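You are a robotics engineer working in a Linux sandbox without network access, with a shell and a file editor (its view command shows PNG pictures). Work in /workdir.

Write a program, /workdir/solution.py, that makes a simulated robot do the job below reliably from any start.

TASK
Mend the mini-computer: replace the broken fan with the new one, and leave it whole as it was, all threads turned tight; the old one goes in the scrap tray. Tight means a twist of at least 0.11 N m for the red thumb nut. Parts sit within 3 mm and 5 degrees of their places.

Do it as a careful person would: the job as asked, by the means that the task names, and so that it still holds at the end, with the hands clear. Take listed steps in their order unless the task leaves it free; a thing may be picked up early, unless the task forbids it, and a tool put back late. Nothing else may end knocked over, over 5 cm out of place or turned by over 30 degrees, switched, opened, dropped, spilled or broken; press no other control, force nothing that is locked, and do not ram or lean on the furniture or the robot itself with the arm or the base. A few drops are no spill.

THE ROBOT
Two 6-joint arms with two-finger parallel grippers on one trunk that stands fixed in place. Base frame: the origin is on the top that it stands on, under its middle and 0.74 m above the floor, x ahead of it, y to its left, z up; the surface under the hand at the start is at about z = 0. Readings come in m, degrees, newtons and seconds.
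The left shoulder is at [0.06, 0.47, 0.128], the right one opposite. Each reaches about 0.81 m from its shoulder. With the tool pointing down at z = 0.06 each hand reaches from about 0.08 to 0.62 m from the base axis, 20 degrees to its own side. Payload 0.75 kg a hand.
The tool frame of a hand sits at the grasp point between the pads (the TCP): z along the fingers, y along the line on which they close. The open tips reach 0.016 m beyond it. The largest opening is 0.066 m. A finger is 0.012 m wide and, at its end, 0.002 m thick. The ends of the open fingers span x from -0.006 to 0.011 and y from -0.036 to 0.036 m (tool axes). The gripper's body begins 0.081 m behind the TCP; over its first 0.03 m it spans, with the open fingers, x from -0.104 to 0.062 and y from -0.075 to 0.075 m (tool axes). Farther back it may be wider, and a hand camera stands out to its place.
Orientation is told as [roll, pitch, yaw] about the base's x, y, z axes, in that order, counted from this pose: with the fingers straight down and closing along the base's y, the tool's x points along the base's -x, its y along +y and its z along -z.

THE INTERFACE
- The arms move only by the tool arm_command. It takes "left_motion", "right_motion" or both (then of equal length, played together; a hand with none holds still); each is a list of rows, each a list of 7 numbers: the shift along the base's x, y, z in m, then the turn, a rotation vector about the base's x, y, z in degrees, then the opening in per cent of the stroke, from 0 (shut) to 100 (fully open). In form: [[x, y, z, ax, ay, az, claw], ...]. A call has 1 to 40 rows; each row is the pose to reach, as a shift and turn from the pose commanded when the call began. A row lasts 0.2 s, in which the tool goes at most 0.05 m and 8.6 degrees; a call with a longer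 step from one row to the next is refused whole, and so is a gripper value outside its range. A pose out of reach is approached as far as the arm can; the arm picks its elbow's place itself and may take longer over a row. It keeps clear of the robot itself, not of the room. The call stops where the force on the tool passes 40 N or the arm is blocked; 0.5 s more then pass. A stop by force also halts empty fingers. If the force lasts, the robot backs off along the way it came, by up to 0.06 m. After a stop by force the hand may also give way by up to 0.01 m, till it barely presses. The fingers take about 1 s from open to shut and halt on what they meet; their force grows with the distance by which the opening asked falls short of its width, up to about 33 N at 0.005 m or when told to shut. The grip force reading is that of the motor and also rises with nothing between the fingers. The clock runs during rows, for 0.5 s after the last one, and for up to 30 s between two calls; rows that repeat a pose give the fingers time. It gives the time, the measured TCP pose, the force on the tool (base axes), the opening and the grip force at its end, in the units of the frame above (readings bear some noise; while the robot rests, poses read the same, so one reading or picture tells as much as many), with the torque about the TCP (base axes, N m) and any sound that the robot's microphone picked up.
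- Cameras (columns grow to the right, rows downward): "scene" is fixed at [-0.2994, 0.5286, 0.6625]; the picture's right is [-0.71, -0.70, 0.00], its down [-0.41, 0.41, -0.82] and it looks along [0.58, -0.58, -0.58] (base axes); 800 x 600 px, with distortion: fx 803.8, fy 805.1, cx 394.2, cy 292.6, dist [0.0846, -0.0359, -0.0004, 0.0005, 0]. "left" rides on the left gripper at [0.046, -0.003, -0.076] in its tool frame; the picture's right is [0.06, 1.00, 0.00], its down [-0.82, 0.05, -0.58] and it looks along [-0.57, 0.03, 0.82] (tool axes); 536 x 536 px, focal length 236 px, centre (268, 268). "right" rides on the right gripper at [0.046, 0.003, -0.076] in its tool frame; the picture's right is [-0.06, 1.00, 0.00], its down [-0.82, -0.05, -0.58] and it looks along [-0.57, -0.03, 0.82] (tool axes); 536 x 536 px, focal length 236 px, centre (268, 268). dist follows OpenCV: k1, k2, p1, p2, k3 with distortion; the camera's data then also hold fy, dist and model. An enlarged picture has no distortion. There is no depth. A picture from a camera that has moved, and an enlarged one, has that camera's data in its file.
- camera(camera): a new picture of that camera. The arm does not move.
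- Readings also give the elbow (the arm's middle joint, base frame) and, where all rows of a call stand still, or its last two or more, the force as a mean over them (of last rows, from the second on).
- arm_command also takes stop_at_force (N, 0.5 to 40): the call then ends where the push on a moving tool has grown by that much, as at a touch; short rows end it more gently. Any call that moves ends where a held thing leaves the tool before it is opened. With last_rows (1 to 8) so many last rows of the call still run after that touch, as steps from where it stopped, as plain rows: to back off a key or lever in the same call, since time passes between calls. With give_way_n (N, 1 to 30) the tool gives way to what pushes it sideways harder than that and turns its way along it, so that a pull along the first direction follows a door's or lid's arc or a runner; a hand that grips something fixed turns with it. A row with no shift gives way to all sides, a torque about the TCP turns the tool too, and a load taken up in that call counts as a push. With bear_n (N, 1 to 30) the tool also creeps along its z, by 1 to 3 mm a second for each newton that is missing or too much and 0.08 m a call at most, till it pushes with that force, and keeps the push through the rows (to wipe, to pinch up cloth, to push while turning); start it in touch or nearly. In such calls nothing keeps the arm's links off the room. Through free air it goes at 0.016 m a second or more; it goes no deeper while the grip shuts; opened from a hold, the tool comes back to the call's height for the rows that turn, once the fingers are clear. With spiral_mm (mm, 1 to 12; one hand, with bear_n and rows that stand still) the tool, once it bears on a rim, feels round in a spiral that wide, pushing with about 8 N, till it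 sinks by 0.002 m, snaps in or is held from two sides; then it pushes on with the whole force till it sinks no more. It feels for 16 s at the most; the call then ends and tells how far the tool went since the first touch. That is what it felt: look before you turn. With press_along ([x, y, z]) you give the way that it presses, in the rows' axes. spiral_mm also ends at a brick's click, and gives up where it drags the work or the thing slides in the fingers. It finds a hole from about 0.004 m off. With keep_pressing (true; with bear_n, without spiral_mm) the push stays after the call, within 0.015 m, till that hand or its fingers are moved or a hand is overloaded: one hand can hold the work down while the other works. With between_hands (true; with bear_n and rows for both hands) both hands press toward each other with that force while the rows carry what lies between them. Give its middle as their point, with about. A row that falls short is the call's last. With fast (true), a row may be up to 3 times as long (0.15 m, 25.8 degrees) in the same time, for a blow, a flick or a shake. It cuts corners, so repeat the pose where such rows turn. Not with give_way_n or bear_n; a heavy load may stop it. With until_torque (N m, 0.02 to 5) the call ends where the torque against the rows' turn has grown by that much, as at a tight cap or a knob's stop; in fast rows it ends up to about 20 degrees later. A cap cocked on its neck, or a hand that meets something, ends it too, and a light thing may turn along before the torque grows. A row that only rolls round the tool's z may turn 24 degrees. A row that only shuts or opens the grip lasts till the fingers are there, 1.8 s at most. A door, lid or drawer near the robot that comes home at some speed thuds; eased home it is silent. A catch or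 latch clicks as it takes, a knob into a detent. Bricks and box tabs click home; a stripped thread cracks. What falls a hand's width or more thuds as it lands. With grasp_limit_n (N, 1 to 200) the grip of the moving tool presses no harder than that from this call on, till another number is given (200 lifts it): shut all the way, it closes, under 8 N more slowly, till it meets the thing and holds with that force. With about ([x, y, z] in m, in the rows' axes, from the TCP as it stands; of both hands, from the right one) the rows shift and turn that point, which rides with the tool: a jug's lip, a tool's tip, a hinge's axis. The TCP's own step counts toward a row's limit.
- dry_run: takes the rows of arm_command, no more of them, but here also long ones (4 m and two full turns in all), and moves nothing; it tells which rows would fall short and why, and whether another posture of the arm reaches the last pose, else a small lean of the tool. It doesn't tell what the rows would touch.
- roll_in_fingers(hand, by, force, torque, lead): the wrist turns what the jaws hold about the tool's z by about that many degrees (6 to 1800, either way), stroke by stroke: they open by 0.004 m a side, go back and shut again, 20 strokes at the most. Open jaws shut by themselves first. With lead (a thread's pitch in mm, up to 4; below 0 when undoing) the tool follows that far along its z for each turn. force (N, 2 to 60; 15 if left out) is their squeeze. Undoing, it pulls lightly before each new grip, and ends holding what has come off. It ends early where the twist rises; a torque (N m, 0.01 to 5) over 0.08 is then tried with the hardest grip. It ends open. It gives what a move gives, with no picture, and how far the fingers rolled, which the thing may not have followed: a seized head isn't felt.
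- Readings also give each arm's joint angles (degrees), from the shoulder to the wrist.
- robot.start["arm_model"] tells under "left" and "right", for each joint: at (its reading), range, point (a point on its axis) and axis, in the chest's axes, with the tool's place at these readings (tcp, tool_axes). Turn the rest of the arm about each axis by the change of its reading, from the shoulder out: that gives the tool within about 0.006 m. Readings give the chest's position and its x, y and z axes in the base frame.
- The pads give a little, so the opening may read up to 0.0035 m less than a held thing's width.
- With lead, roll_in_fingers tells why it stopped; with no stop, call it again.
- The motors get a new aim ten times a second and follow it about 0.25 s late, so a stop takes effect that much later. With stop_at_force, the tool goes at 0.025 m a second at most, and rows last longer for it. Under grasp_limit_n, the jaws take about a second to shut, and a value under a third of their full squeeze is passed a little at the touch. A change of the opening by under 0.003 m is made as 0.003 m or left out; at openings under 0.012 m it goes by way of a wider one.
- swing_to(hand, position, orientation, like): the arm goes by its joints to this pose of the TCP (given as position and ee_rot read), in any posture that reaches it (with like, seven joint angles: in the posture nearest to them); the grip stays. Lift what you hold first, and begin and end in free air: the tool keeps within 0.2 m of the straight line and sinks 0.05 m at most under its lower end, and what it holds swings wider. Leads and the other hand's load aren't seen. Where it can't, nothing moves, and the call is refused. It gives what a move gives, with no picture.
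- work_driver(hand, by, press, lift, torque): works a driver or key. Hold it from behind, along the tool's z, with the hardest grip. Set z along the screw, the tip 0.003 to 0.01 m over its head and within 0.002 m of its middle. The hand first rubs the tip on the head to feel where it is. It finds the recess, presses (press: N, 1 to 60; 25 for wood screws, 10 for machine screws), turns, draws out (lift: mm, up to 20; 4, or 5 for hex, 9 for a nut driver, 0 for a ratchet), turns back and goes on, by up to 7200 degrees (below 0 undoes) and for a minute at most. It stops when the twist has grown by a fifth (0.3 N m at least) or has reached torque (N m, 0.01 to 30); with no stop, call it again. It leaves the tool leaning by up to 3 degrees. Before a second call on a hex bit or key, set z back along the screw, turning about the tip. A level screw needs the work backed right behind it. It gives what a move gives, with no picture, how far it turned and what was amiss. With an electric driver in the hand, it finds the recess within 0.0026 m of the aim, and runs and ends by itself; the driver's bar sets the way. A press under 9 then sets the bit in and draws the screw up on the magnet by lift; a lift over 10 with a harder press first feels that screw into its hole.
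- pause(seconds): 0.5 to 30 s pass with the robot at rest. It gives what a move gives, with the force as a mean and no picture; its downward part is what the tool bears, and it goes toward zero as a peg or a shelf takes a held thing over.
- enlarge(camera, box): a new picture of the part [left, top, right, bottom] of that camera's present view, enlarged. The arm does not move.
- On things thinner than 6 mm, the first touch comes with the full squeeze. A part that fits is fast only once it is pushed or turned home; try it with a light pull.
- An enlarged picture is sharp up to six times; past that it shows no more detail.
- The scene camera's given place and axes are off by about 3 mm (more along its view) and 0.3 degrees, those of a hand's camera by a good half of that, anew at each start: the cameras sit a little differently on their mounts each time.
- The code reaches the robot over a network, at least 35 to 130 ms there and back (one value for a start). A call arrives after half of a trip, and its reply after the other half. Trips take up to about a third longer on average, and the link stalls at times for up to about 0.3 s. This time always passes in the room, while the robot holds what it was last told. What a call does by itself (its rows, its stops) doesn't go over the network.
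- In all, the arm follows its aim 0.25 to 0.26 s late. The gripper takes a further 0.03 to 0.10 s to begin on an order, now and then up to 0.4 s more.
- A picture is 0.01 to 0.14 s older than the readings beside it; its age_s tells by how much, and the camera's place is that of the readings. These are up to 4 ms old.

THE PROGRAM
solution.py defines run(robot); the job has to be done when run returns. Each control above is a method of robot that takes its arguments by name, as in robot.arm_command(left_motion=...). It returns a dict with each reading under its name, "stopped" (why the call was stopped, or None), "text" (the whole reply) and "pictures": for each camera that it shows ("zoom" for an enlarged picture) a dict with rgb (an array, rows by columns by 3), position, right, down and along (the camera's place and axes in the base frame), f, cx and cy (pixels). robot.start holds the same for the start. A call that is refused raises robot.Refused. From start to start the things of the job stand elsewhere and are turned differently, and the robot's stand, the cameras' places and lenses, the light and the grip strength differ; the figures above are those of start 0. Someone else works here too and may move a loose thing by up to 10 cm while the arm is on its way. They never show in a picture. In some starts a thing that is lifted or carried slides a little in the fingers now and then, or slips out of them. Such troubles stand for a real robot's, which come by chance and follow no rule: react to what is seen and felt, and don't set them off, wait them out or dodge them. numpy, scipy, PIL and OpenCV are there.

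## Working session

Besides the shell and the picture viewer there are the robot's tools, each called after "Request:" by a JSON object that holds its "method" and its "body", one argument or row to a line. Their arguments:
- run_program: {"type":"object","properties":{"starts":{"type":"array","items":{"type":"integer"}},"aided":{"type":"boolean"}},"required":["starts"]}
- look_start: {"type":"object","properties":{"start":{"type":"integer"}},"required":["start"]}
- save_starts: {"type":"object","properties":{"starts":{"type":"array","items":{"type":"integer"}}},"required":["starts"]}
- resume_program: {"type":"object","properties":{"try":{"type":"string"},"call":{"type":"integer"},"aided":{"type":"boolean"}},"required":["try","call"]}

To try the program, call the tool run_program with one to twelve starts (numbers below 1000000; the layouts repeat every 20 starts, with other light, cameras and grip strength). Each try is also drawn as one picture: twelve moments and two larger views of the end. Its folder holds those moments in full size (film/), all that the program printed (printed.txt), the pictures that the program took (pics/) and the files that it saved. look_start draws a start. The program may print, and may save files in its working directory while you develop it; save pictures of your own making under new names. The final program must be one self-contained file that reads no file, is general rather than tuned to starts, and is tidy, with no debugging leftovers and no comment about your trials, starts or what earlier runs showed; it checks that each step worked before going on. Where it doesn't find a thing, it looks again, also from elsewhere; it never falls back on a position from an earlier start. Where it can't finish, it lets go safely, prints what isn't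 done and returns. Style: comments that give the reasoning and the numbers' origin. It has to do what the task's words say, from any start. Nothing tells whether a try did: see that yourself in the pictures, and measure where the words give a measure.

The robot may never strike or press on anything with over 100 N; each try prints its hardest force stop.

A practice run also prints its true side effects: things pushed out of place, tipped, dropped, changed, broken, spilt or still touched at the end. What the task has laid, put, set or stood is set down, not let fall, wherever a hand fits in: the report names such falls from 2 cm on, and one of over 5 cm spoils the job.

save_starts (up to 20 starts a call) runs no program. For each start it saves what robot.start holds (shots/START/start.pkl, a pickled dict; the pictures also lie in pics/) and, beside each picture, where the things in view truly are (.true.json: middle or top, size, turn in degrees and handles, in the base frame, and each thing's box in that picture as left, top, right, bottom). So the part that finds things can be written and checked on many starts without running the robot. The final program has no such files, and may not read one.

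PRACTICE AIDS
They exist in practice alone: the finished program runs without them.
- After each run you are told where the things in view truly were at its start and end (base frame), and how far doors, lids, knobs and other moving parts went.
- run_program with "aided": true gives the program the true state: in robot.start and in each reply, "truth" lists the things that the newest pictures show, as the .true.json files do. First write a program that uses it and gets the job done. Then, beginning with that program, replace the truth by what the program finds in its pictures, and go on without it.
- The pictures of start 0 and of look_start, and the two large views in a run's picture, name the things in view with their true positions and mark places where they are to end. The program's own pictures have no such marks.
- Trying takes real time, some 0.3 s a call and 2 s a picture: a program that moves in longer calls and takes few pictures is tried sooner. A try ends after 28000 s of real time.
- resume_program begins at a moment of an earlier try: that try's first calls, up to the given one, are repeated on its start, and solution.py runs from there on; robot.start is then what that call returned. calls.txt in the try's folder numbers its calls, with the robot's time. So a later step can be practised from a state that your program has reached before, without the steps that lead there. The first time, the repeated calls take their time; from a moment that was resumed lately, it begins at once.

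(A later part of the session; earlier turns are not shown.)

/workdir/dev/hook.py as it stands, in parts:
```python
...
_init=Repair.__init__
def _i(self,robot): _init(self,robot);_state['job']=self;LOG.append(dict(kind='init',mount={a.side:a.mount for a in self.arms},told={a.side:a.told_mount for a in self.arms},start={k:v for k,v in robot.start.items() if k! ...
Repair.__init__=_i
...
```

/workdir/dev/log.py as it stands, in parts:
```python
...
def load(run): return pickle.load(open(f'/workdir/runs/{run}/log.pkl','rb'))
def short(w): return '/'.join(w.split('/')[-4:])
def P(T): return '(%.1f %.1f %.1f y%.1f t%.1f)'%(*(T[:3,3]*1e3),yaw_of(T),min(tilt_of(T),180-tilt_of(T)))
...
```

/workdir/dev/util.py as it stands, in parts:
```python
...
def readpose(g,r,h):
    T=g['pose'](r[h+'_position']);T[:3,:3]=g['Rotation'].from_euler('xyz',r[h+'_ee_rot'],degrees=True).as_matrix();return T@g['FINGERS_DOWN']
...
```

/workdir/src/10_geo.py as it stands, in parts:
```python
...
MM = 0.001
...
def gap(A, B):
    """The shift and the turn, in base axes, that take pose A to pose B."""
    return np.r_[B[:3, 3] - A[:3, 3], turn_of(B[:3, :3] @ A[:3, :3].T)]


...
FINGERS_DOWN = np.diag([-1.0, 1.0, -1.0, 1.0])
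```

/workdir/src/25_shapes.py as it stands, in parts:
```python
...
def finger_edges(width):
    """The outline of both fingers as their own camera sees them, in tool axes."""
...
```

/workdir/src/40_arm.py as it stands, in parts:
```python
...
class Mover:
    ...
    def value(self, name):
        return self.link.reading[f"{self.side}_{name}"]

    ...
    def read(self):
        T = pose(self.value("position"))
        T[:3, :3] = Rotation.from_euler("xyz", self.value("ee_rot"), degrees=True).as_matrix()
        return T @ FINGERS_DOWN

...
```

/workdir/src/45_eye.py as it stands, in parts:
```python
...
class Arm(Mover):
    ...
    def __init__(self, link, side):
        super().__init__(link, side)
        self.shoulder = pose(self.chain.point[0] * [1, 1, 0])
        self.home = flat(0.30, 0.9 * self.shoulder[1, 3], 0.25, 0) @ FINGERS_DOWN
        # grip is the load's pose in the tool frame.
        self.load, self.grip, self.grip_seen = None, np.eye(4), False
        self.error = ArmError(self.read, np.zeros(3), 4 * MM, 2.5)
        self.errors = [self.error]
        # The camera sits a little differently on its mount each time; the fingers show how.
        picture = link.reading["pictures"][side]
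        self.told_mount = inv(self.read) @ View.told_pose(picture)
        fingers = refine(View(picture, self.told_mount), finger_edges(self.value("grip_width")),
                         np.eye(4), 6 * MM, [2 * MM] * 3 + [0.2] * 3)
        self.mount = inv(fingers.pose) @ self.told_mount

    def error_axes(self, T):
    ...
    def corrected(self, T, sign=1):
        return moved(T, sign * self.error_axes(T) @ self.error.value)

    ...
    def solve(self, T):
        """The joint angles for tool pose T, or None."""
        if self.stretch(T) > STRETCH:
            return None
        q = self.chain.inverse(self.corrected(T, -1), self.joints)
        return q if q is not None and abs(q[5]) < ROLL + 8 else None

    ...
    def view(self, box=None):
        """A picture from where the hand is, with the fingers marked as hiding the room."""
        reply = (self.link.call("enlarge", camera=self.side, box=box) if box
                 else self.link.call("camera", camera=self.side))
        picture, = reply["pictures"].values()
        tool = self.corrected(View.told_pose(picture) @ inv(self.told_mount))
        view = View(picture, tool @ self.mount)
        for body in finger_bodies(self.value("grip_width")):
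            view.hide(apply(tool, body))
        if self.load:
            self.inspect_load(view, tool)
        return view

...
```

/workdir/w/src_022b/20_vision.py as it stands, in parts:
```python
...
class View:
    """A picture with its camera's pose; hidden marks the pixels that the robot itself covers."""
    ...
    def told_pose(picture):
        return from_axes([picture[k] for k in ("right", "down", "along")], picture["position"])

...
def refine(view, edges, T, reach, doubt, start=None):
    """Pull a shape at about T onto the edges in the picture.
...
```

```bash
cd /workdir; python3 dev/log.py 023_start4 410 445 | cut -c1-220; ls runs | tail -8
```

```text
410 t504 take/grip/approach/travel r 1 (292.6 -199.7 71.0 y66.4 t1.9) F [1, 1, 1] Tz 0.05 w64.9   
   411 fit#685 take/grip/approach/look NEW_FAN (294.1 -202.3 -1.8 y-29.9 t0.0) d [2.2, -1.9, -1.8, -0.0, 0.0, -6.3] m0.68 s1.00
412 t505 fetch/take/grip/approach r 1 (294.3 -199.4 43.4 y60.2 t1.5) F [0, 2, 2] Tz -0.01 w64.9   
   413 fit#689 take/grip/approach/look NEW_FAN (294.2 -202.7 0.1 y-30.0 t0.0) d [0.1, -0.3, 0.1, -0.0, 0.0, -0.2] m0.72 s1.00
414 t506 fetch/take/grip/settle r 1 (294.9 -199.5 36.7 y60.0 t1.5) F [1, 0, 3] Tz 0.01 w64.9   
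415 t507 fetch/take/grip/settle r 2 (295.7 -200.9 22.7 y60.0 t1.6) F [0, 1, 2] Tz 0.02 w64.9   
416 t508 fetch/take/grip/relax r 1 (295.8 -201.5 22.3 y59.9 t1.8) F [0, 0, -2] Tz 0.01 w64.9   
417 t509 take/grip/shut_on/set_fingers r 1 (295.8 -201.4 22.4 y59.9 t1.8) F [-1, -1, 0] Tz 0.05 w48.8   
418 t511 fit/fetch/take/lift r 3 (294.3 -202.9 28.7 y59.6 t1.8) F [0, 0, -3] Tz 0.04 w48.8   
419 t512 fit/fetch/take/lift r 2 (294.5 -202.4 41.0 y60.1 t1.9) F [1, 0, -4] Tz -0.01 w48.8   
   420 fit#702 ake/lift/view/inspect_load NEW_FAN (292.5 -203.2 19.0 y-29.9 t0.5) d [-0.3, -0.9, 0.4, -0.3, -0.0, -0.1] m0.72 s0.89
421 t513 fit/enter/travel r 2 (294.4 -202.7 88.3 y60.3 t2.1) F [0, 0, -3] Tz -0.02 w48.8   
422 t518 fit/enter/travel r 20 (185.9 -55.9 87.0 y150.8 t1.8) F [-2, -6, -2] Tz -0.03 w48.8   
423 t518 fit/enter/travel r 1 (184.0 -53.8 87.0 y151.3 t1.6) F [2, 6, 0] Tz -0.02 w48.8   
   424 fit#710 ter/look/view/inspect_load NEW_FAN (184.0 -53.6 64.7 y61.5 t0.3) d [-0.0, 0.1, -0.0, 0.1, 0.2, 0.2] m0.74 s0.89
   424 fit#711 fit/enter/look CASE (186.8 -56.6 0.1 y60.7 t0.1) d [0.9, 0.4, 0.1, 0.1, 0.1, -0.4] m0.85 s0.55
425 t521 fit/enter/aim/settle r 4 (185.6 -54.4 55.9 y150.3 t1.7) F [0, 1, 2] Tz 0.02 w48.8   
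   426 fit#715 aim/look/view/inspect_load NEW_FAN (185.2 -54.9 33.9 y60.4 t0.0) d [0.1, -0.1, 0.2, -0.1, -0.0, -0.1] m0.75 s0.89
   426 fit#716 fit/enter/aim/look CASE (187.1 -56.9 0.1 y60.6 t0.2) d [0.2, -0.1, 0.1, -0.1, -0.2, -0.2] m0.82 s0.36
427 t522 fit/enter r 1 (183.1 -55.6 57.4 y150.6 t1.6) F [2, 7, -2] Tz -0.05 w48.8   
428 t523 fit/enter/settle r 1 (184.1 -56.2 52.8 y150.6 t1.3) F [0, 0, 2] Tz -0.02 w48.8   
429 t524 fit/enter/settle r 1 (184.8 -56.5 55.5 y150.7 t1.4) F [0, 1, -4] Tz 0.01 w48.8   
430 t525 fit/enter/settle r 1 (184.6 -55.2 51.2 y150.2 t1.4) F [0, 2, 1] Tz 0.03 w48.8   
431 t526 fit/enter/lower r 1 (184.5 -55.1 50.3 y150.4 t1.5) F [0, 0, 10] Tz 0.08 w48.8   
432 t526 fit/enter/lower r 1 (184.6 -54.8 48.7 y150.9 t1.5) F [1, 0, 10] Tz 0.03 w48.8   
433 t527 fit/enter/lower r 1 (185.0 -55.0 47.8 y151.0 t1.5) F [1, -2, 11] Tz 0.12 w49.0   
   434 fit#732 eat/look/view/inspect_load NEW_FAN (184.7 -55.1 27.1 y61.3 t1.6) d [0.3, -0.1, 1.4, 0.5, 1.4, 0.3] m0.60 s0.89
   434 fit#733 nter/height_over_seat/look CASE (186.8 -57.0 -0.1 y60.5 t0.1) d [-0.1, -0.2, -0.1, 0.1, -0.0, -0.0] m0.88 s0.31
435 t530 fit/enter r 2 (185.0 -54.5 53.5 y150.9 t1.4) F [1, 1, -3] Tz -0.02 w48.8   
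436 t530 fit/enter/aim/settle r 1 (182.3 -55.4 60.5 y150.4 t0.2) F [-1, -1, -4] Tz -0.03 w48.8   
437 t531 fit/enter/aim/settle r 1 (184.3 -54.1 54.6 y150.2 t0.1) F [1, 2, 2] Tz -0.02 w48.8   
   438 fit#741 aim/look/view/inspect_load NEW_FAN (184.0 -54.7 32.8 y60.3 t1.7) d [-0.7, 0.2, -0.8, 0.8, 1.4, -0.3] m0.67 s0.89
   438 fit#742 fit/enter/aim/look CASE (186.8 -57.0 -0.6 y60.6 t0.1) d [-0.0, 0.0, -0.6, 0.1, -0.0, 0.1] m0.84 s0.35
439 t533 fit/enter r 1 (182.5 -57.9 53.5 y150.7 t1.7) F [0, 0, -3] Tz 0.00 w48.8   
440 t534 fit/enter/settle r 1 (184.0 -55.2 56.6 y150.6 t1.8) F [1, 1, -3] Tz -0.05 w48.8   
441 t535 fit/enter/settle r 1 (183.9 -55.0 51.4 y150.7 t1.7) F [-1, 1, 2] Tz 0.04 w48.8   
442 t536 fit/enter/lower r 1 (184.3 -54.7 48.5 y150.6 t1.6) F [-3, -8, 2] Tz 0.08 w48.8   
443 t536 fit/enter/lower r 1 (184.4 -54.6 48.2 y150.6 t1.7) F [0, -2, 12] Tz 0.07 w48.8   
   444 fit#754 eat/look/view/inspect_load NEW_FAN (184.6 -54.9 27.5 y60.4 t0.8) d [-0.1, -0.0, 0.2, 0.5, 0.6, -0.2] m0.66 s0.89
   444 fit#755 nter/height_over_seat/look CASE (186.9 -57.0 -0.0 y60.6 t0.1) d [0.2, 0.1, -0.0, -0.1, 0.0, 0.1] m0.86 s0.33
445 t539 fit/enter r 3 (184.6 -53.5 54.7 y150.5 t1.7) F [0, 1, -4] Tz -0.03 w48.8   
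022_start4
022_start6
022_start8
022_start9
023_start0
023_start13
023_start18
023_start4
```

```bash
cd /workdir; cat > w/mnt.py <<'E'
import sys;sys.path.insert(0,'/workdir/dev')
from log import *
L=load(sys.argv[1]);lo,hi=int(sys.argv[2]),int(sys.argv[3]);I=[e for e in L if e['kind']=='init'][0]
R=dict(I['start'])
for e in L:
    if e['kind']!='call': continue
    R.update(e['r'])
    if 'pic' in e and e['control'] in('camera','enlarge') and e['args']['camera']!='scene' and lo<=e['n']<=hi:
        h=e['args']['camera'];T=readpose(G,R,h);C=View.told_pose(e['pic'])@inv(I['told'][h])
        print(e['n'],h,e['control'],short(e['where'])[-30:],P(T@FINGERS_DOWN),np.round(gap(np.eye(4),inv(T)@C)*[1e3,1e3,1e3,1,1,1],1),sorted(e['r'])[:3])
E
python3 w/mnt.py 023_start4 380 450 | cut -c1-200
```

```text
380 right camera approach/overlook/look/view (181.5 -54.8 148.9 y156.7 t1.3) [-3.3  0.  -0.  -0.  -0.1  0.1] ['stopped', 'taken']
382 right camera grip/approach/look/view (185.6 -54.3 68.7 y151.1 t1.7) [-3.   0.3  0.3 -0.  -0.  -0.1] ['stopped', 'taken']
389 right camera scrap/take/lift/view (185.2 -55.2 65.4 y150.4 t1.6) [-3.1  0.2 -0.3 -0.  -0.1 -0. ] ['stopped', 'taken']
393 right camera scrap/look/view (379.4 -16.5 73.2 y54.2 t1.6) [-0.7  1.4 -0.  -0.1  0.1 -0.1] ['stopped', 'taken']
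395 right camera scrap/set_down/view (379.9 -17.6 48.5 y49.6 t1.2) [-1.   1.1  0.3 -0.1  0.  -0. ] ['stopped', 'taken']
403 right camera scrap/set_down/look/view (381.1 -16.0 49.2 y49.3 t1.3) [-0.9  1.3 -0.3 -0.   0.  -0.1] ['stopped', 'taken']
407 right camera fetch/overlook/look/view (177.7 -49.4 159.3 y150.5 t2.0) [-3.   0.3  0.1 -0.  -0.1 -0. ] ['stopped', 'taken']
411 right camera grip/approach/look/view (292.6 -199.7 71.0 y66.4 t1.9) [-1.3  1.4  0.3 -0.1  0.1 -0.1] ['stopped', 'taken']
413 right camera grip/approach/look/view (294.3 -199.4 43.4 y60.2 t1.5) [-0.9  1.2  0.8 -0.1  0.  -0. ] ['stopped', 'taken']
420 right camera fetch/take/lift/view (294.5 -202.4 41.0 y60.1 t1.9) [-1.2  1.2 -0.  -0.1 -0.  -0. ] ['stopped', 'taken']
424 right camera fit/enter/look/view (184.0 -53.8 87.0 y151.3 t1.6) [-2.8 -0.   0.3 -0.  -0.  -0.1] ['stopped', 'taken']
426 right camera enter/aim/look/view (185.6 -54.4 55.9 y150.3 t1.7) [-2.9  0.6 -0.  -0.  -0.  -0. ] ['stopped', 'taken']
434 right camera ter/height_over_seat/look/view (185.0 -55.0 47.8 y151.0 t1.5) [-3.3  0.4  0.  -0.  -0.  -0. ] ['stopped', 'taken']
438 right camera enter/aim/look/view (184.3 -54.1 54.6 y150.2 t0.1) [-2.9  0.6  0.4 -0.1 -0.  -0.1] ['stopped', 'taken']
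444 right camera ter/height_over_seat/look/view (184.4 -54.6 48.2 y150.6 t1.7) [-3.1  0.1  0.2  0.  -0.1 -0. ] ['stopped', 'taken']
446 right camera enter/aim/look/view (184.6 -53.5 54.7 y150.5 t1.7) [-3.3  0.4 -0.  -0.1 -0.1 -0. ] ['stopped', 'taken']
```

```bash
cd /workdir; cat > w/mnt2.py <<'E'
import sys;sys.path.insert(0,'/workdir/dev')
from log import *
for run in sys.argv[1:]:
  L=load(run);I=[e for e in L if e['kind']=='init'][0]
  for h in('left','right'):
    R=dict(I['start']);A=[];y=[];rot=[];RR=[]
    for e in L:
        if e['kind']!='call': continue
        R.update(e['r'])
        if 'pic' in e and e['control'] in('camera','enlarge') and e['args']['camera']==h and e['control']=='camera':
            T=readpose(G,R,h);C=View.told_pose(e['pic'])
            A.append(np.c_[T[:3,:3],np.eye(3)]);y.append((C-T)[:3,3]);rot.append(gap(np.eye(4),inv(T)@C@inv(I['told'][h]))[3:]);RR.append(T[:3,:3])
    if len(A)<15: continue
    A=np.vstack(A);y=np.concatenate(y)*1e3;m0=np.r_[46,3*(1 if h=='right' else -1),-76,0,0,0]
    x=m0+np.linalg.solve(A.T@A+1e-3*np.eye(6),A.T@(y-A@m0));res=(y-A@x).reshape(-1,3)
    print(run,h,len(res),'m',x[:3],'b',x[3:],'res',res.std(0),'rot sd',np.std(rot,0))
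E
python3 w/mnt2.py $(ls runs | grep -E '^02[123]') | cut -c1-200; python3 - <<'E'
import pickle
L=pickle.load(open('/workdir/runs/023_start4/log.pkl','rb'))
for e in L:
    if e['kind']=='call' and e['n'] in (425,426): print(e['r'],e.get('pic'),e['text'])
E
```

```text
022_start1 left 57 m [ 46.49  -2.82 -76.72] b [ 0.14  0.65 -1.35] res [0.2  0.17 0.34] rot sd [0.04 0.06 0.03]
022_start11 left 73 m [ 46.47  -2.71 -75.7 ] b [ 0.25  0.18 -0.14] res [0.21 0.2  0.29] rot sd [0.05 0.07 0.04]
022_start11 right 30 m [ 46.48   2.7  -75.64] b [ 0.2  -0.86 -0.1 ] res [0.45 0.19 0.27] rot sd [0.06 0.06 0.04]
022_start13 left 26 m [ 46.48  -2.69 -76.49] b [-0.45 -0.01 -0.93] res [0.24 0.19 0.35] rot sd [0.06 0.07 0.04]
022_start15 left 22 m [ 46.49  -2.68 -76.23] b [ 0.12 -0.53 -0.84] res [0.29 0.18 0.42] rot sd [0.08 0.08 0.06]
022_start18 right 47 m [ 46.51   2.64 -80.39] b [-0.55 -0.9  -4.86] res [0.44 0.32 0.34] rot sd [0.04 0.05 0.07]
022_start19 left 60 m [ 46.38  -2.71 -77.04] b [ 0.25 -0.54 -1.67] res [0.26 0.19 0.3 ] rot sd [0.06 0.08 0.05]
022_start2 left 29 m [ 46.45  -2.52 -75.82] b [-0.9   0.01 -0.5 ] res [0.33 0.24 0.21] rot sd [0.12 0.06 0.07]
022_start2 right 26 m [ 46.48   2.65 -81.66] b [ 0.4   1.27 -6.35] res [0.45 0.24 0.29] rot sd [0.07 0.1  0.04]
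022_start4 left 36 m [ 46.38  -2.61 -70.51] b [-0.18 -0.71  4.84] res [0.27 0.22 0.23] rot sd [0.05 0.06 0.06]
022_start4 right 22 m [ 46.52   2.66 -84.36] b [-1.68  0.34 -9.02] res [0.45 0.24 0.32] rot sd [0.04 0.06 0.08]
022_start6 left 60 m [ 46.48  -2.7  -77.49] b [ 0.48 -0.06 -2.08] res [0.23 0.18 0.19] rot sd [0.05 0.05 0.04]
022_start6 right 18 m [ 46.7    2.66 -72.21] b [-0.3  -1.13  3.06] res [0.5  0.15 0.32] rot sd [0.05 0.1  0.03]
022_start8 left 61 m [ 46.43  -2.69 -74.88] b [-0.4   0.29  0.63] res [0.21 0.2  0.33] rot sd [0.06 0.12 0.06]
022_start8 right 24 m [ 46.57   2.71 -73.13] b [0.63 0.52 2.4 ] res [0.32 0.23 0.2 ] rot sd [0.1  0.08 0.04]
022_start9 left 58 m [ 46.44  -2.78 -78.88] b [ 0.35 -0.05 -3.35] res [0.24 0.2  0.18] rot sd [0.08 0.06 0.03]
022_start9 right 20 m [ 46.44   2.73 -77.8 ] b [-0.44 -1.02 -2.31] res [0.24 0.24 0.21] rot sd [0.07 0.07 0.03]
023_start0 left 58 m [ 46.48  -2.74 -76.97] b [-0.63  0.15 -1.56] res [0.28 0.22 0.32] rot sd [0.05 0.06 0.06]
023_start13 left 67 m [ 46.54  -2.68 -75.77] b [-0.45 -0.03 -0.2 ] res [0.28 0.23 0.25] rot sd [0.04 0.06 0.04]
023_start13 right 28 m [ 46.42   2.77 -78.02] b [ 0.32  0.83 -2.44] res [0.36 0.33 0.25] rot sd [0.06 0.08 0.07]
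023_start18 left 104 m [ 46.47  -2.77 -85.58] b [  0.4   -0.21 -10.03] res [0.28 0.23 0.3 ] rot sd [0.04 0.06 0.05]
023_start18 right 37 m [ 46.44   2.67 -77.79] b [-0.54 -0.91 -2.33] res [0.32 0.13 0.25] rot sd [0.03 0.06 0.04]
023_start4 left 55 m [ 46.5   -2.75 -75.74] b [ 0.05 -0.74 -0.37] res [0.28 0.26 0.25] rot sd [0.04 0.06 0.05]
023_start4 right 139 m [ 46.53   2.76 -76.59] b [-1.55  0.28 -1.23] res [0.21 0.21 0.25] rot sd [0.04 0.07 0.04]
{'stopped': None, 'time_s': 520.9, 'left_position': [0.2989, 0.4216, 0.2553], 'left_ee_rot': [-0.3, -1.1, 0.1], 'left_ft_force': [0.3, 0.2, 0.9], 'left_torque': [0.0, -0.04, 0.03], 'left_grip_width': 0.0619, 'left_finger_force': 0.0, 'left_joint angles': [11.4, -22.3, 0.0, 107.2, 0.0, 94.0, 11.5], 'left_elbow': [0.0018, 0.482, 0.428], 'right_position': [0.1856, -0.0544, 0.0559], 'right_ee_rot': [0.5, -1.6, 150.3], 'right_ft_force': [-0.4, 0.9, 2.1], 'right_torque': [-0.05, 0.08, 0.02], 'right_grip_width': 0.0488, 'right_finger_force': 33.3, 'right_joint angles': [72.4, 21.2, 0.0, 94.5, 1.7, 64.4, -78.6], 'right_elbow': [0.1102, -0.3129, 0.3861], "right joints allow a turn about the tool's z of": [250.0, -90.0], 'chest position': [-0.0001, 0.0, 0.1279], 'chest axes': [[1.0, 0.0, 0.0], [0.0, 1.0, 0.0], [0.0, 0.0, 1.0]]} None []
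{'stopped': None, 'taken': ''} {'position': array([ 0.2252, -0.0804,  0.1301]), 'right': array([-0.546 , -0.8377,  0.0104]), 'down': array([-0.6686,  0.4431,  0.5972]), 'along': array([-0.5049,  0.3191, -0.8021]), 'f': 236.1, 'cx': 268.0, 'cy': 268.0, 'age_s': 0.021, 'id': 714} ['taken']
```

```bash
cd /workdir; cat > w/mnt3.py <<'E'
import sys;sys.path.insert(0,'/workdir/dev')
from log import *
for h in('left','right'):
  ref=None
  for run in sys.argv[1:]:
    L=load(run);I=[e for e in L if e['kind']=='init'][0]
    if ref is None: ref=I['told'][h]
    print(run,h,'told',I['told'][h][:3,3]*1e3,gap(ref,I['told'][h])[3:],'mount',I['mount'][h][:3,3]*1e3,gap(ref,I['mount'][h])[3:])
E
python3 w/mnt3.py $(ls runs | grep -E '^02[23]') | cut -c1-200
```

```text
022_start1 left told [ 46.3   -2.09 -75.62] [0. 0. 0.] mount [ 44.94  -2.52 -74.11] [-0.03  0.06 -0.31]
022_start11 left told [ 46.18  -2.18 -75.54] [0.02 0.03 0.08] mount [ 44.37  -3.11 -74.64] [ 0.09  0.1  -0.07]
022_start13 left told [ 47.05  -2.87 -75.63] [0.03 0.08 0.12] mount [ 42.06  -1.28 -73.23] [ 0.13  0.02 -0.05]
022_start15 left told [ 46.15  -3.39 -75.44] [0.12 0.09 0.17] mount [ 47.3   -4.13 -77.55] [ 0.06  0.15 -0.04]
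022_start17 left told [ 47.01  -2.91 -75.45] [-0.15  0.17  0.03] mount [ 46.78  -2.73 -78.1 ] [-0.19  0.06 -0.13]
022_start18 left told [ 45.98  -3.01 -75.37] [ 0.12  0.1  -0.04] mount [ 45.09  -2.19 -75.54] [ 0.02  0.11 -0.09]
022_start19 left told [ 45.89  -3.44 -75.24] [0.16 0.1  0.04] mount [ 46.81  -1.75 -76.31] [ 0.09  0.08 -0.17]
022_start2 left told [ 47.17  -2.79 -75.26] [ 0.19 -0.04  0.05] mount [ 45.88  -2.42 -76.41] [ 0.14 -0.03 -0.09]
022_start4 left told [ 46.03  -3.3  -75.45] [-0.01  0.14 -0.02] mount [ 48.67  -2.47 -77.86] [-0.11  0.06 -0.24]
022_start6 left told [ 45.75  -2.83 -75.54] [0.06 0.17 0.07] mount [ 44.62  -2.77 -72.67] [ 0.03  0.09 -0.22]
022_start8 left told [ 46.93  -2.47 -75.65] [0.08 0.14 0.08] mount [ 44.27  -3.55 -73.19] [-0.08  0.09 -0.1 ]
022_start9 left told [ 45.95  -2.73 -75.49] [ 0.2   0.01 -0.05] mount [ 46.08  -2.81 -75.32] [ 0.03 -0.06  0.  ]
023_start0 left told [ 47.15  -2.59 -75.42] [-0.03  0.06  0.12] mount [ 45.1   -2.49 -76.72] [-0.06  0.03 -0.03]
023_start13 left told [ 47.05  -2.87 -75.63] [0.03 0.08 0.12] mount [ 42.06  -1.28 -73.23] [ 0.13  0.02 -0.05]
023_start18 left told [ 45.98  -3.01 -75.37] [ 0.12  0.1  -0.04] mount [ 45.09  -2.19 -75.54] [ 0.02  0.11 -0.09]
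023_start4 left told [ 46.03  -3.3  -75.45] [-0.01  0.14 -0.02] mount [ 48.67  -2.47 -77.86] [-0.11  0.06 -0.24]
022_start1 right told [ 45.31   2.01 -75.72] [0. 0. 0.] mount [ 44.61   4.51 -75.  ] [ 0.13 -0.06 -0.01]
022_start11 right told [ 46.18   2.08 -75.76] [-0.08 -0.01  0.08] mount [ 45.43   3.   -75.73] [-0.04  0.02  0.03]
022_start13 right told [ 45.87   3.61 -75.67] [0.08 0.04 0.17] mount [ 43.88   5.22 -73.5 ] [0.21 0.05 0.21]
022_start15 right told [ 47.58   2.59 -75.75] [0.11 0.03 0.13] mount [ 48.79   5.19 -78.98] [0.2  0.02 0.1 ]
022_start17 right told [ 46.34   3.91 -75.75] [-0.13  0.16  0.04] mount [ 46.25   2.67 -78.65] [-0.09  0.09  0.06]
022_start18 right told [ 46.95   1.98 -75.61] [ 0.06 -0.01 -0.01] mount [ 45.68   2.82 -77.33] [0.06 0.01 0.16]
022_start19 right told [ 48.09   2.06 -75.26] [0.06 0.01 0.07] mount [ 44.67   3.15 -73.81] [ 0.19 -0.07  0.2 ]
022_start2 right told [ 45.5    4.21 -75.64] [ 0.09 -0.02  0.11] mount [ 45.35   2.91 -76.21] [ 0.05 -0.01  0.26]
022_start4 right told [ 48.11   3.06 -75.45] [0.01 0.04 0.08] mount [ 45.49   2.84 -76.7 ] [-0.    0.03  0.23]
022_start6 right told [ 46.68   1.61 -75.55] [0.03 0.14 0.07] mount [ 47.22   3.69 -77.28] [0.09 0.1  0.23]
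022_start8 right told [ 45.75   2.8  -75.75] [0.06 0.11 0.13] mount [ 45.6    4.28 -76.21] [ 0.17 -0.01  0.16]
022_start9 right told [ 46.75   1.84 -75.62] [ 0.17  0.04 -0.01] mount [ 47.03   2.65 -80.63] [ 0.14 -0.05  0.18]
023_start0 right told [ 46.16   3.79 -75.57] [-0.03  0.02  0.04] mount [ 46.57   3.   -74.57] [0.22 0.04 0.2 ]
023_start13 right told [ 45.87   3.61 -75.67] [0.08 0.04 0.17] mount [ 43.88   5.22 -73.5 ] [0.21 0.05 0.21]
023_start18 right told [ 46.95   1.98 -75.61] [ 0.06 -0.01 -0.01] mount [ 45.68   2.82 -77.33] [0.06 0.01 0.16]
023_start4 right told [ 48.11   3.06 -75.45] [0.01 0.04 0.08] mount [ 45.49   2.84 -76.7 ] [-0.    0.03  0.23]
```

```bash
cd /workdir; python3 - <<'E'
import re
p='src/45_eye.py';s=open(p).read()
s=s.replace('''        self.told_mount = inv(self.read) @ View.told_pose(picture)
        fingers = refine(View(picture, self.told_mount), finger_edges(self.value("grip_width")),
                         np.eye(4), 6 * MM, [2 * MM] * 3 + [0.2] * 3)
        self.mount = inv(fingers.pose) @ self.told_mount
''','''        told_mount = inv(self.read) @ View.told_pose(picture)
        fingers = refine(View(picture, told_mount), finger_edges(self.value("grip_width")),
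                         np.eye(4), 6 * MM, [2 * MM] * 3 + [0.2] * 3)
        self.mount = inv(fingers.pose) @ told_mount
''')
s=s.replace('''        tool = self.corrected(View.told_pose(picture) @ inv(self.told_mount))
        view = View(picture, tool @ self.mount)
''','''        # The picture's own place is off by an error of its own, so the tool's pose is used instead.
        tool = self.tool
        view = View(picture, tool @ self.mount)
''')
open(p,'w').write(s)
E
sed -i 's/,told={a.side:a.told_mount for a in self.arms}//' dev/hook.py; grep -l told_mount dev/* w/*.py; python3 dev/log.py 023_start18 -b | tail -60 | head -40
```

```text
819 t953 screw_on/let_go
822 t957 screw_on/come_over_nut
   829 MISHAP screw_on/centre_on/__init__ ("the case isn't where it was",)
830 t970 recover/empty_hand
832 t973 recover/_s
847 t1018 screw_on/come_over_nut
   855 MISHAP screw_on/centre_on/__init__ ("the case isn't where it was",)
856 t1028 recover/empty_hand
858 t1031 recover/_s
863 t1054 screw_on/come_over_nut
   874 MISHAP screw_on/centre_on/__init__ ("the case isn't where it was",)
875 t1068 recover/empty_hand
877 t1071 recover/_s
892 t1108 screw_on/come_over_nut
   900 MISHAP screw_on/centre_on/__init__ ("the case isn't where it was",)
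901 t1118 recover/empty_hand
903 t1121 recover/_s
908 t1142 screw_on/come_over_nut
   919 MISHAP screw_on/centre_on/__init__ ("the case isn't where it was",)
920 t1155 recover/empty_hand
922 t1158 recover/_s
937 t1196 screw_on/come_over_nut
   956 MISHAP screw_on/centre_on/__init__ ("the case isn't where it was",)
957 t1219 recover/empty_hand
959 t1221 recover/_s
964 t1238 screw_on/come_over_nut
   979 MISHAP screw_on/centre_on/__init__ ("the case isn't where it was",)
980 t1257 recover/empty_hand
982 t1260 recover/_s
997 t1298 screw_on/come_over_nut
   1005 MISHAP screw_on/centre_on/__init__ ("the case isn't where it was",)
1006 t1307 recover/empty_hand
1008 t1309 recover/_s
1013 t1326 screw_on/come_over_nut
   1022 MISHAP screw_on/centre_on/__init__ ("the case isn't where it was",)
1023 t1338 recover/empty_hand
1025 t1341 recover/_s
1040 t1380 screw_on/come_over_nut
   1048 MISHAP screw_on/centre_on/__init__ ("the case isn't where it was",)
1049 t1389 recover/empty_hand
```

```bash
cd /workdir; python3 dev/log.py 023_start18 803 830 | cut -c1-200; cat w/v2.py; cat > w/nutent.py <<'E'
import sys;sys.path.insert(0,'/workdir/dev')
from log import *
# nut entries: truth vs estimates
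for run in sys.argv[1:]:
    L=load(run);tr={};hist=[]
    for i,e in enumerate(L):
        if e['kind']=='call':
            if 'lower' in e['where'] and 'screw_on/enter' in e['where']:
                h='left' if 'left_motion' in e['args'] else 'right';a=e['arms'][h];hist.append((round(e['r'][h+'_position'][2]*1e3+a['error'][0]*1e3-a['grip'][2,3]*1e3,1),round(e['r'][h+'_ft_force'][2])))
            if 'screw_on/enter/height_over_seat' in e['where'] and e.get('truth'):
                print(run,e['n'],hist,[ (t['name'],np.round(np.array(t['centre'])*1e3,1).tolist(),t.get('tilt')) for t in e['truth'] if 'nut' in t['name'] or 'case' in t['name']][:3]);hist=[]
        if e['kind']=='fit' and 'screw_on/enter/height_over_seat' in e['where']: print('      ',e['shape'],P(e['pose']),'d',np.round(gap(e['guess'],e['pose'])[:3]*1e3,1),'m%.2f'%e['match'])
E
python3 w/nutent.py $(ls runs | grep -E '^02[23]') | cut -c1-260
```

```text
   803 fit#1402 nter/aim/view/inspect_load NUT (234.7 -2.8 75.4 y-162.1 t0.5) d [-0.2, -0.3, -0.3, -0.3, 0.2, -0.0] m0.79 s0.76
   803 fit#1403 screw_on/enter/aim STUD (235.3 -3.4 45.0 y-27.2 t0.0) d [0.0, 0.3, -0.0, 0.0, 0.0, -0.0] m0.67 s0.50
804 t941 screw_on/enter l 2 (235.4 -0.9 79.2 y-117.7 t1.5) F [1, -1, 2] Tz 0.01 w15.8   
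805 t941 screw_on/enter/settle l 1 (236.4 -1.4 72.7 y-117.8 t1.5) F [1, -1, 2] Tz 0.01 w15.8   
806 t942 screw_on/enter/lower l 1 (236.8 -1.4 72.0 y-117.8 t1.5) F [0, 1, 8] Tz 0.02 w15.8   
807 t943 screw_on/enter/lower l 1 (236.9 -2.6 71.9 y-117.7 t1.2) F [0, 0, 10] Tz -0.01 w15.8   
   808 fit#1413 eat/look/view/inspect_load NUT (236.5 -4.3 53.2 y-162.2 t0.5) d [-0.1, -0.2, -0.3, -0.4, 0.1, -0.0] m0.78 s0.69
   808 fit#1414 nter/height_over_seat/look LID (313.3 21.8 42.0 y-27.2 t0.0) d [-0.1, 0.4, -0.0, 0.0, 0.0, -0.0] m1.00 s0.31
809 t945 screw_on/enter l 2 (237.6 -4.8 79.1 y-117.7 t0.9) F [2, -8, -1] Tz -0.02 w15.8   
   810 fit#1418 aim/look/view/inspect_load NUT (237.3 -7.5 60.2 y-162.2 t1.2) d [-0.1, -0.3, -0.3, -0.4, 0.1, -0.0] m0.75 s0.69
   810 fit#1419 screw_on/enter/aim/look LID (313.4 21.3 42.0 y-27.3 t0.0) d [0.1, -0.5, -0.0, -0.0, -0.0, -0.1] m1.00 s0.37
811 t947 screw_on/enter/aim/settle l 3 (237.5 -2.5 99.9 y-117.7 t2.1) F [2, -1, -3] Tz -0.02 w15.8   
812 t948 screw_on/enter/aim/settle l 1 (236.2 -2.9 96.1 y-118.2 t1.7) F [2, -8, 0] Tz 0.02 w15.8   
   813 fit#1425 nter/aim/view/inspect_load NUT (235.6 -5.1 76.6 y-162.7 t0.7) d [-0.2, -0.2, -0.1, -0.3, 0.2, -0.0] m0.79 s0.76
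   813 fit#1426 screw_on/enter/aim STUD (235.5 -3.6 45.0 y-27.3 t0.0) d [0.2, 0.1, -0.0, -0.0, -0.0, 0.0] m0.60 s0.62
814 t950 screw_on/enter l 2 (236.9 -1.5 79.8 y-117.7 t2.2) F [0, -1, 2] Tz 0.00 w15.8   
815 t950 screw_on/enter/settle l 1 (237.0 -1.5 74.7 y-117.7 t2.2) F [1, 0, 3] Tz 0.01 w15.8   
816 t951 screw_on/enter/lower l 1 (236.6 -1.6 71.9 y-117.8 t2.2) F [1, -1, 5] Tz 0.03 w15.8   
817 t952 screw_on/enter/lower l 1 (236.7 -1.7 71.8 y-117.9 t2.2) F [0, 0, 10] Tz 0.00 w15.8   
   818 fit#1436 eat/look/view/inspect_load NUT (235.9 -4.5 51.6 y-162.4 t0.8) d [-0.4, -0.7, -1.2, -0.6, 0.2, -0.0] m0.79 s0.71
   818 fit#1437 nter/height_over_seat/look LID (313.4 21.7 41.9 y-27.3 t0.1) d [-0.2, 0.3, -0.1, -0.0, 0.1, 0.0] m1.00 s0.35
819 t953 screw_on/let_go/relax l 1 (236.6 -1.9 72.0 y-117.9 t2.1) F [-1, 1, -1] Tz -0.01 w15.8   
820 t954 screw_on/let_go/set_fingers l 1 (236.7 -1.9 72.1 y-117.9 t2.1) F [0, 0, -1] Tz -0.04 w31.8   
821 t956 screw_on/let_go l 3 (237.0 -3.6 101.6 y-117.9 t2.1) F [0, -1, -2] Tz -0.01 w31.8   
822 t957 come_over_nut/approach/set_fingers l 1 (237.1 -3.9 103.3 y-117.9 t2.0) F [2, -4, -1] Tz 0.00 w35.7   
823 t962 _over_nut/approach/overlook/travel l 19 (323.6 24.9 149.5 y19.9 t0.9) F [-3, 6, -3] Tz -0.03 w35.7   
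   824 fit#1447 nut/approach/overlook/look LID (312.0 23.8 41.8 y-27.6 t0.2) d [-1.4, 2.1, -0.2, 0.2, 0.0, -0.4] m0.96 s0.84
825 t964 screw_on/come_over_nut/approach l 4 (232.7 -0.8 89.5 y19.4 t0.6) F [2, -8, 0] Tz -0.05 w35.7   
   826 fit#1451 ome_over_nut/approach/look NUT (243.2 3.1 49.2 y-27.6 t0.0) d [9.4, 4.2, -0.8, 0.0, -0.0, 0.0] m0.38 s1.00
   826 fit#1452 ome_over_nut/approach/look NUT (239.8 2.4 54.8 y-28.4 t0.0) d [6.1, 3.5, 4.8, -0.0, 0.0, -0.8] m0.41 s1.00
827 t967 screw_on/come_over_nut/settle l 2 (243.6 4.5 82.2 y20.0 t0.7) F [0, -1, 2] Tz -0.02 w35.7   
828 t968 screw_on/come_over_nut l 2 (243.5 3.3 66.6 y20.0 t0.7) F [0, -1, 2] Tz -0.03 w35.7   
   829 fit#1458 screw_on/centre_on NUT (243.4 4.6 49.3 y-27.6 t0.0) d [0.2, 1.6, -0.7, -0.0, -0.0, -0.0] m0.42 s1.00
   829 MISHAP screw_on/centre_on/__init__ ("the case isn't where it was",)
830 t970 recover/empty_hand/let_go/relax l 1 (243.1 3.5 65.5 y20.0 t0.8) F [-1, 2, 0] Tz -0.02 w35.7   
import sys;sys.path.insert(0,'/workdir/dev')
from fits import *
# usage: v2.py size cols run:i,i run:i ... ; crops round the shape; -r repeats the fit; -n no marks
ims=[];sz=int(sys.argv[1]);cols=int(sys.argv[2])
for a in [x for x in sys.argv[3:] if x[0]!='-']:
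    run,ii=a.split(':');L=load(run)
    for i in map(int,ii.split(',')):
        e=L[i];v,n=getview(run,L,e);E=G[e['shape']].edges;T,m=e['pose'],e['match']
        if '-r' in sys.argv: f=locate(v,G[e['shape']],e['guess'],e['doubt']);T,m=f.pose,f.match
        im=draw(G,v,[] if '-n' in sys.argv else [(E,T)],3);uv=np.clip(v.crossing(E,T)[1],0,v.size)*3;c=(uv.max(0)+uv.min(0))/2;h=int(max((uv.max(0)-uv.min(0)).max()*.58,100))
        if '-w' in sys.argv: c,h=v.size*1.5,int(v.size[0]*1.5)
        im=cv2.resize(cv2.getRectSubPix(im,(2*h,2*h),tuple(map(float,c))),(sz,sz),interpolation=cv2.INTER_AREA);cv2.putText(im,f"{run[-3:]}#{i} m{m:.2f}",(4,14),0,.45,(0,255,255));ims.append(im)
sheet(G,ims,cols)
022_start1 535 [(np.float64(50.7), 2), (np.float64(50.5), 12)] [('red thumb nut', [180.0, 251.0, 7.0], 0), ('red thumb nut', [391.0, 265.0, 57.0], 0)]
       NUT_SHAPE (389.9 261.7 50.1 y-115.8 t0.3) d [ 0.1  0.1 -0.3] m0.81
       LID_SHAPE (309.3 276.7 42.3 y-55.5 t0.1) d [ 0.5 -0.2  0.3] m1.00
022_start1 704 [(np.float64(52.4), 8), (np.float64(52.2), 22)] [('red thumb nut', [231.0, 304.0, 57.0], 0), ('red thumb nut', [391.0, 268.0, 52.0], 0)]
       NUT_SHAPE (226.7 300.4 51.4 y125.4 t0.1) d [0.1 0.1 0. ] m0.83
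       LID_SHAPE (307.6 285.6 42.4 y-54.8 t0.1) d [0.5 0.5 0.4] m1.00
022_start11 678 [(np.float64(53.9), 7), (np.float64(51.5), 13)] [('red thumb nut', [354.0, 138.0, 57.0], 0), ('red thumb nut', [295.0, -74.0, 7.0], 0)]
       NUT_SHAPE (356.6 133.5 50.5 y45.3 t0.2) d [ 0.3  0.5 -0.9] m0.83
       LID_SHAPE (356.5 51.1 42.1 y44.9 t0.2) d [-0.  -0.   0.1] m1.00
022_start11 825 [(np.float64(51.7), 2), (np.float64(50.7), 9)] [('red thumb nut', [355.0, 138.0, 52.0], 0), ('red thumb nut', [357.0, -26.0, 57.0], 0)]
       NUT_SHAPE (358.2 -26.1 49.9 y-14.5 t0.1) d [ 0.4 -0.3 -0.4] m0.71
       LID_SHAPE (358.6 55.5 41.9 y45.4 t0.1) d [ 0.8 -0.2 -0.1] m1.00
022_start19 566 [(np.float64(51.0), 4), (np.float64(50.9), 13)] [('red thumb nut', [394.0, 309.0, 57.0], 0), ('red thumb nut', [376.0, 99.0, 7.0], 0)]
       NUT_SHAPE (391.9 307.3 50.8 y80.8 t0.5) d [-0.1  0.2 -0.6] m0.81
       LID_SHAPE (441.1 242.7 41.8 y81.6 t0.1) d [ 0.9  1.2 -0.2] m1.00
022_start19 721 [(np.float64(53.0), 11), (np.float64(52.9), 13)] [('red thumb nut', [390.0, 309.0, 52.0], 0), ('red thumb nut', [487.0, 175.0, 60.0], 0)]
       NUT_SHAPE (487.0 177.7 53.1 y-8.5 t0.6) d [-0.1 -0.1 -0.2] m0.83
       LID_SHAPE (435.7 243.7 41.9 y81.8 t0.1) d [-0.7 -0.3 -0.1] m0.92
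022_start19 734 [(np.float64(49.7), 0), (np.float64(49.6), -4), (np.float64(49.5), 10)] [('red thumb nut', [390.0, 309.0, 52.0], 0), ('red thumb nut', [485.0, 175.0, 57.0], 0)]
       NUT_SHAPE (485.3 178.1 49.7 y-8.4 t0.1) d [-0.1  0.1  0. ] m0.87
       LID_SHAPE (435.5 243.7 41.7 y81.8 t0.1) d [-0.2 -0.5 -0.3] m0.91
022_start6 583 [(np.float64(52.8), 5), (np.float64(50.0), 9), (np.float64(49.9), 16)] [('red thumb nut', [282.0, 156.0, 57.0], 0), ('red thumb nut', [196.0, 132.0, 7.0], 0)]
       NUT_SHAPE (276.9 153.0 50.2 y-157.5 t0.2) d [-0.  -0.1  0.2] m0.78
       LID_SHAPE (327.3 93.8 41.9 y82.9 t0.1) d [ 1.9  5.3 -0.1] m0.70
       LID_SHAPE (326.8 89.2 42.1 y82.9 t0.4) d [1.3 0.8 0.1] m1.00
022_start6 729 [(np.float64(53.4), 3), (np.float64(51.3), 9)] [('red thumb nut', [282.0, 159.0, 52.0], 0), ('red thumb nut', [377.0, 26.0, 57.0], 0)]
       NUT_SHAPE (372.8 24.5 51.3 y20.3 t0.3) d [ 0.2 -0.2 -0.2] m0.78
       LID_SHAPE (324.5 91.7 42.4 y80.8 t0.1) d [-0.5  0.2  0.4] m1.00
022_start8 597 [(np.float64(51.1), -2), (np.float64(50.9), 15)] [('red thumb nut', [150.0, 169.0, 57.0], 0), ('red thumb nut', [365.0, 98.0, 7.0], 0)]
       NUT_SHAPE (147.7 172.3 50.5 y173.0 t0.4) d [-0.   0.  -0.4] m0.81
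       LID_SHAPE (198.2 108.7 42.1 y83.3 t0.1) d [0.1 1.9 0.1] m1.00
022_start8 740 [(np.float64(50.5), 3), (np.float64(50.4), 10), (np.float64(50.4), 16)] [('red thumb nut', [150.0, 170.0, 52.0], 0), ('red thumb nut', [253.0, 42.0, 57.0], 0)]
       NUT_SHAPE (251.8 44.0 50.6 y-37.7 t0.3) d [-0.1  0.1  0.1] m0.81
       LID_SHAPE (201.3 109.5 42.1 y82.4 t0.1) d [0.1 0.8 0.1] m0.98
022_start9 600 [(np.float64(51.7), 3), (np.float64(49.4), 7), (np.float64(49.3), 17)] [('red thumb nut', [293.0, 194.0, 57.0], 0), ('red thumb nut', [133.0, 134.0, 7.0], 0)]
       NUT_SHAPE (293.2 196.3 49.2 y84.2 t0.4) d [-0.1  0.1 -0.2] m0.82
       LID_SHAPE (307.1 115.7 41.9 y54.3 t0.1) d [ 1.1 -0.3 -0.1] m1.00
022_start9 755 [(np.float64(53.1), 4), (np.float64(50.3), 7), (np.float64(50.3), 11)] [('red thumb nut', [292.0, 194.0, 52.0], 0), ('red thumb nut', [314.0, 32.0, 57.0], 0)]
       NUT_SHAPE (315.0 36.9 50.8 y-5.9 t0.4) d [-0.2  0.5  0.3] m0.66
       LID_SHAPE (301.5 117.8 41.9 y54.4 t0.1) d [-0.7  0.2 -0.1] m0.96
023_start0 552 [(np.float64(54.4), 12), (np.float64(54.2), 14)] [('red thumb nut', [31.0, 145.0, 7.0], 0), ('red thumb nut', [265.0, 50.0, 60.0], 1)]
       NUT_SHAPE (263.9 48.9 53.3 y-152.3 t0.1) d [ 0.3 -0.5 -0.9] m0.76
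       LID_SHAPE (185.8 75.1 41.9 y-62.6 t0.1) d [ 0.4 -0.8 -0.1] m1.00
023_start0 565 [(np.float64(52.3), 3), (np.float64(49.9), 7), (np.float64(49.8), 15)] [('red thumb nut', [31.0, 145.0, 7.0], 0), ('red thumb nut', [265.0, 52.0, 57.0], 0)]
       NUT_SHAPE (263.3 50.7 50.2 y-152.6 t0.1) d [-0.1  0.1  0.3] m0.68
       LID_SHAPE (188.2 76.3 42.1 y-62.7 t0.0) d [3.  0.4 0.1] m0.64
       LID_SHAPE (188.2 76.3 42.1 y-62.6 t0.2) d [2.9 0.5 0.1] m0.66
023_start0 747 [(np.float64(53.0), 6), (np.float64(50.4), 9), (np.float64(50.3), 17)] [('red thumb nut', [107.0, 96.0, 57.0], 0), ('red thumb nut', [265.0, 54.0, 52.0], 0)]
       NUT_SHAPE (105.2 96.3 50.0 y28.3 t0.3) d [ 0.   0.1 -0.3] m0.84
       LID_SHAPE (183.8 71.7 41.8 y-62.1 t0.1) d [-0.1 -0.4 -0.2] m1.00
023_start13 655 [(np.float64(52.2), 3), (np.float64(50.6), 4), (np.float64(50.5), 16)] [('red thumb nut', [101.0, 143.0, 7.0], 0), ('red thumb nut', [322.0, -52.0, 57.0], 0)]
       NUT_SHAPE (321.0 -51.3 50.6 y-164.0 t0.1) d [-0.   0.  -0.1] m0.80
       LID_SHAPE (249.2 -10.8 42.1 y-74.4 t0.1) d [-0.  -0.1  0.1] m1.00
023_start13 813 [(np.float64(53.7), 8), (np.float64(53.6), 14)] [('red thumb nut', [178.0, 26.0, 60.0], 0), ('red thumb nut', [327.0, -46.0, 52.0], 0)]
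       NUT_SHAPE (172.2 23.5 53.5 y110.1 t0.4) d [-0.1 -0.  -0.2] m0.78
       LID_SHAPE (247.8 -10.5 41.9 y-69.6 t0.1) d [ 0.4 -0.2 -0.1] m0.90
023_start13 825 [(np.float64(52.3), 2), (np.float64(50.7), 10)] [('red thumb nut', [180.0, 27.0, 57.0], 0), ('red thumb nut', [327.0, -45.0, 52.0], 0)]
       NUT_SHAPE (174.0 24.4 50.5 y110.3 t0.0) d [-0.1 -0.  -0.2] m0.77
       LID_SHAPE (247.7 -10.1 42.0 y-69.7 t0.1) d [-1.   0.2  0. ] m0.87
023_start18 613 [(np.float64(52.6), 2), (np.float64(49.8), 9), (np.float64(49.8), 13)] [('red thumb nut', [196.0, 125.0, 7.0], 0), ('red thumb nut', [392.0, 43.0, 57.0], 0)]
       NUT_SHAPE (391.0 42.7 49.2 y-29.8 t0.3) d [ 0.3  0.1 -0.6] m0.81
       LID_SHAPE (311.6 22.2 41.8 y-29.7 t0.1) d [ 0.4  1.4 -0.2] m1.00
023_start18 784 [(np.float64(54.4), 8), (np.float64(54.3), 12)] [('red thumb nut', [237.0, -4.0, 60.0], 0), ('red thumb nut', [390.0, 50.0, 52.0], 0)]
       NUT_SHAPE (237.3 -4.8 54.3 y-162.3 t1.0) d [-0.1 -0.2 -0.4] m0.74
       LID_SHAPE (313.8 21.5 41.9 y-27.1 t0.1) d [ 0.5  0.5 -0.1] m1.00
023_start18 798 [(np.float64(54.0), 4), (np.float64(53.9), 9)] [('red thumb nut', [236.0, -4.0, 60.0], 1), ('red thumb nut', [390.0, 50.0, 52.0], 0)]
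       NUT_SHAPE (236.1 -3.9 53.9 y-162.4 t0.6) d [-0.1 -0.2 -0.4] m0.74
       LID_SHAPE (313.5 21.6 41.9 y-27.3 t0.0) d [-0.2  0.  -0.1] m0.98
023_start18 808 [(np.float64(53.4), 8), (np.float64(53.3), 10)] [('red thumb nut', [237.0, -4.0, 60.0], 2), ('red thumb nut', [390.0, 50.0, 52.0], 0)]
       NUT_SHAPE (236.5 -4.3 53.2 y-162.2 t0.5) d [-0.1 -0.2 -0.3] m0.78
       LID_SHAPE (313.3 21.8 42.0 y-27.2 t0.0) d [-0.1  0.4 -0. ] m1.00
023_start18 818 [(np.float64(52.7), 5), (np.float64(52.6), 10)] [('red thumb nut', [237.0, -3.0, 60.0], 3), ('red thumb nut', [390.0, 50.0, 52.0], 0)]
       NUT_SHAPE (235.9 -4.5 51.6 y-162.4 t0.8) d [-0.4 -0.7 -1.2] m0.79
       LID_SHAPE (313.4 21.7 41.9 y-27.3 t0.1) d [-0.2  0.3 -0.1] m1.00
023_start4 1167 [(np.float64(54.2), 8), (np.float64(54.1), 11)] [('red thumb nut', [162.0, 16.0, 60.0], 0), ('red thumb nut', [202.0, -216.0, 7.0], 0)]
       NUT_SHAPE (160.2 14.2 53.6 y111.5 t0.3) d [ 0.   0.1 -0.3] m0.81
       LID_SHAPE (190.6 -60.7 41.8 y66.6 t0.1) d [-0.  -0.2 -0.2] m0.98
023_start4 1185 [(np.float64(54.3), 9), (np.float64(53.8), 11)] [('red thumb nut', [162.0, 15.0, 60.0], 5), ('red thumb nut', [202.0, -216.0, 7.0], 0)]
       NUT_SHAPE (159.5 12.4 54.9 y111.6 t0.3) d [-0.2 -0.3  1. ] m0.71
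       LID_SHAPE (190.6 -60.7 41.8 y66.6 t0.0) d [-0.   0.  -0.2] m0.98
023_start4 1195 [(np.float64(53.6), 9), (np.float64(53.5), 15)] [('red thumb nut', [162.0, 18.0, 57.0], 0), ('red thumb nut', [202.0, -216.0, 7.0], 0)]
       NUT_SHAPE (159.7 16.0 51.5 y111.5 t0.7) d [ 0.4  1.1 -2.1] m0.85
       LID_SHAPE (190.6 -60.7 41.9 y66.6 t0.0) d [-0.  -0.2 -0.1] m0.98
023_start4 1367 [(np.float64(53.9), 13), (np.float64(53.8), 16)] [('red thumb nut', [161.0, 19.0, 52.0], 0), ('red thumb nut', [222.0, -136.0, 60.0], 0)]
       NUT_SHAPE (220.0 -134.8 53.2 y-74.0 t0.3) d [ 0.1 -0.  -0.4] m0.75
       LID_SHAPE (197.9 -55.0 41.8 y60.7 t0.0) d [ 0.4  0.8 -0.2] m1.00
023_start4 1379 [(np.float64(52.9), 2), (np.float64(50.8), 12)] [('red thumb nut', [162.0, 19.0, 52.0], 0), ('red thumb nut', [221.0, -134.0, 57.0], 0)]
       NUT_SHAPE (219.2 -133.1 50.3 y-74.0 t0.4) d [ 0.   0.  -0.3] m0.77
       LID_SHAPE (197.6 -55.3 41.9 y60.7 t0.0) d [ 0.4 -1.3 -0.1] m1.00
```

```bash
cd /workdir; cat w/slips.py; python3 w/slips.py $(ls runs | grep -E '^0(1[5-9]|2[0-9])') 2>&1 | cut -c1-260 | head -50; tail -n2 runs/023*/printed.txt
```

```text
import sys;sys.path.insert(0,'/workdir/dev')
from log import *
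NAMES=('mini-computer','air duct','computer lid','new fan','broken fan','red thumb nut')
def tr(e,names=NAMES): return [(t['name'][-7:],np.round(np.array(t['centre'])*1e3).astype(int).tolist(),t['yaw'],t['tilt']) for t in e['truth'] or [] if t['name'] in names and 'centre' in t]
for run in sys.argv[1:]:
    L=load(run);C=[e for e in L if e['kind']=='call']
    for i,e in enumerate(C):
        if 'left the tool' in (e['r'].get('stopped') or ''):
            h='left' if 'left_motion' in e['args'] else 'right';ld=C[i-1]['arms'][h]['load']
            nm={'lid':'computer lid','thumb nut':'red thumb nut'}.get(ld,ld)
            print(run,e['n'],ld,e['r']['stopped'][:18],len(e['args'][h+'_motion']),'rows')
            for k in range(i-4,i+2):
                c=C[k];r=c['r']
                if h+'_position' in r: print('  ',c['n'],'t%.1f'%r['time_s'],short(c['where'])[-24:],P(readpose(G,r,h)@FINGERS_DOWN),'w%.1f'%(r[h+'_grip_width']*1e3),r.get('heard') or '',tr(c,(nm,)))
            print('   later',tr(C[min(i+9,len(C)-1)],(nm,'mini-computer')))
Traceback (most recent call last):
  File "/workdir/w/slips.py", line 6, in <module>
    L=load(run);C=[e for e in L if e['kind']=='call']
  File "/workdir/dev/log.py", line 5, in load
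    def load(run): return pickle.load(open(f'/workdir/runs/{run}/log.pkl','rb'))
                                      ~~~~^^^^^^^^^^^^^^^^^^^^^^^^^^^^^^^^^^^^^
FileNotFoundError: [Errno 2] No such file or directory: '/workdir/runs/015_start19/log.pkl'
==> runs/023_start0/printed.txt <==
The fan is replaced.
real 1766 s, fits 131 s

==> runs/023_start13/printed.txt <==
The fan is replaced.
real 2452 s, fits 724 s

==> runs/023_start18/printed.txt <==
Not done: tightening the second nut, sliding the case back.
real 2340 s, fits 426 s

==> runs/023_start4/printed.txt <==
The fan is replaced.
real 2485 s, fits 222 s
```

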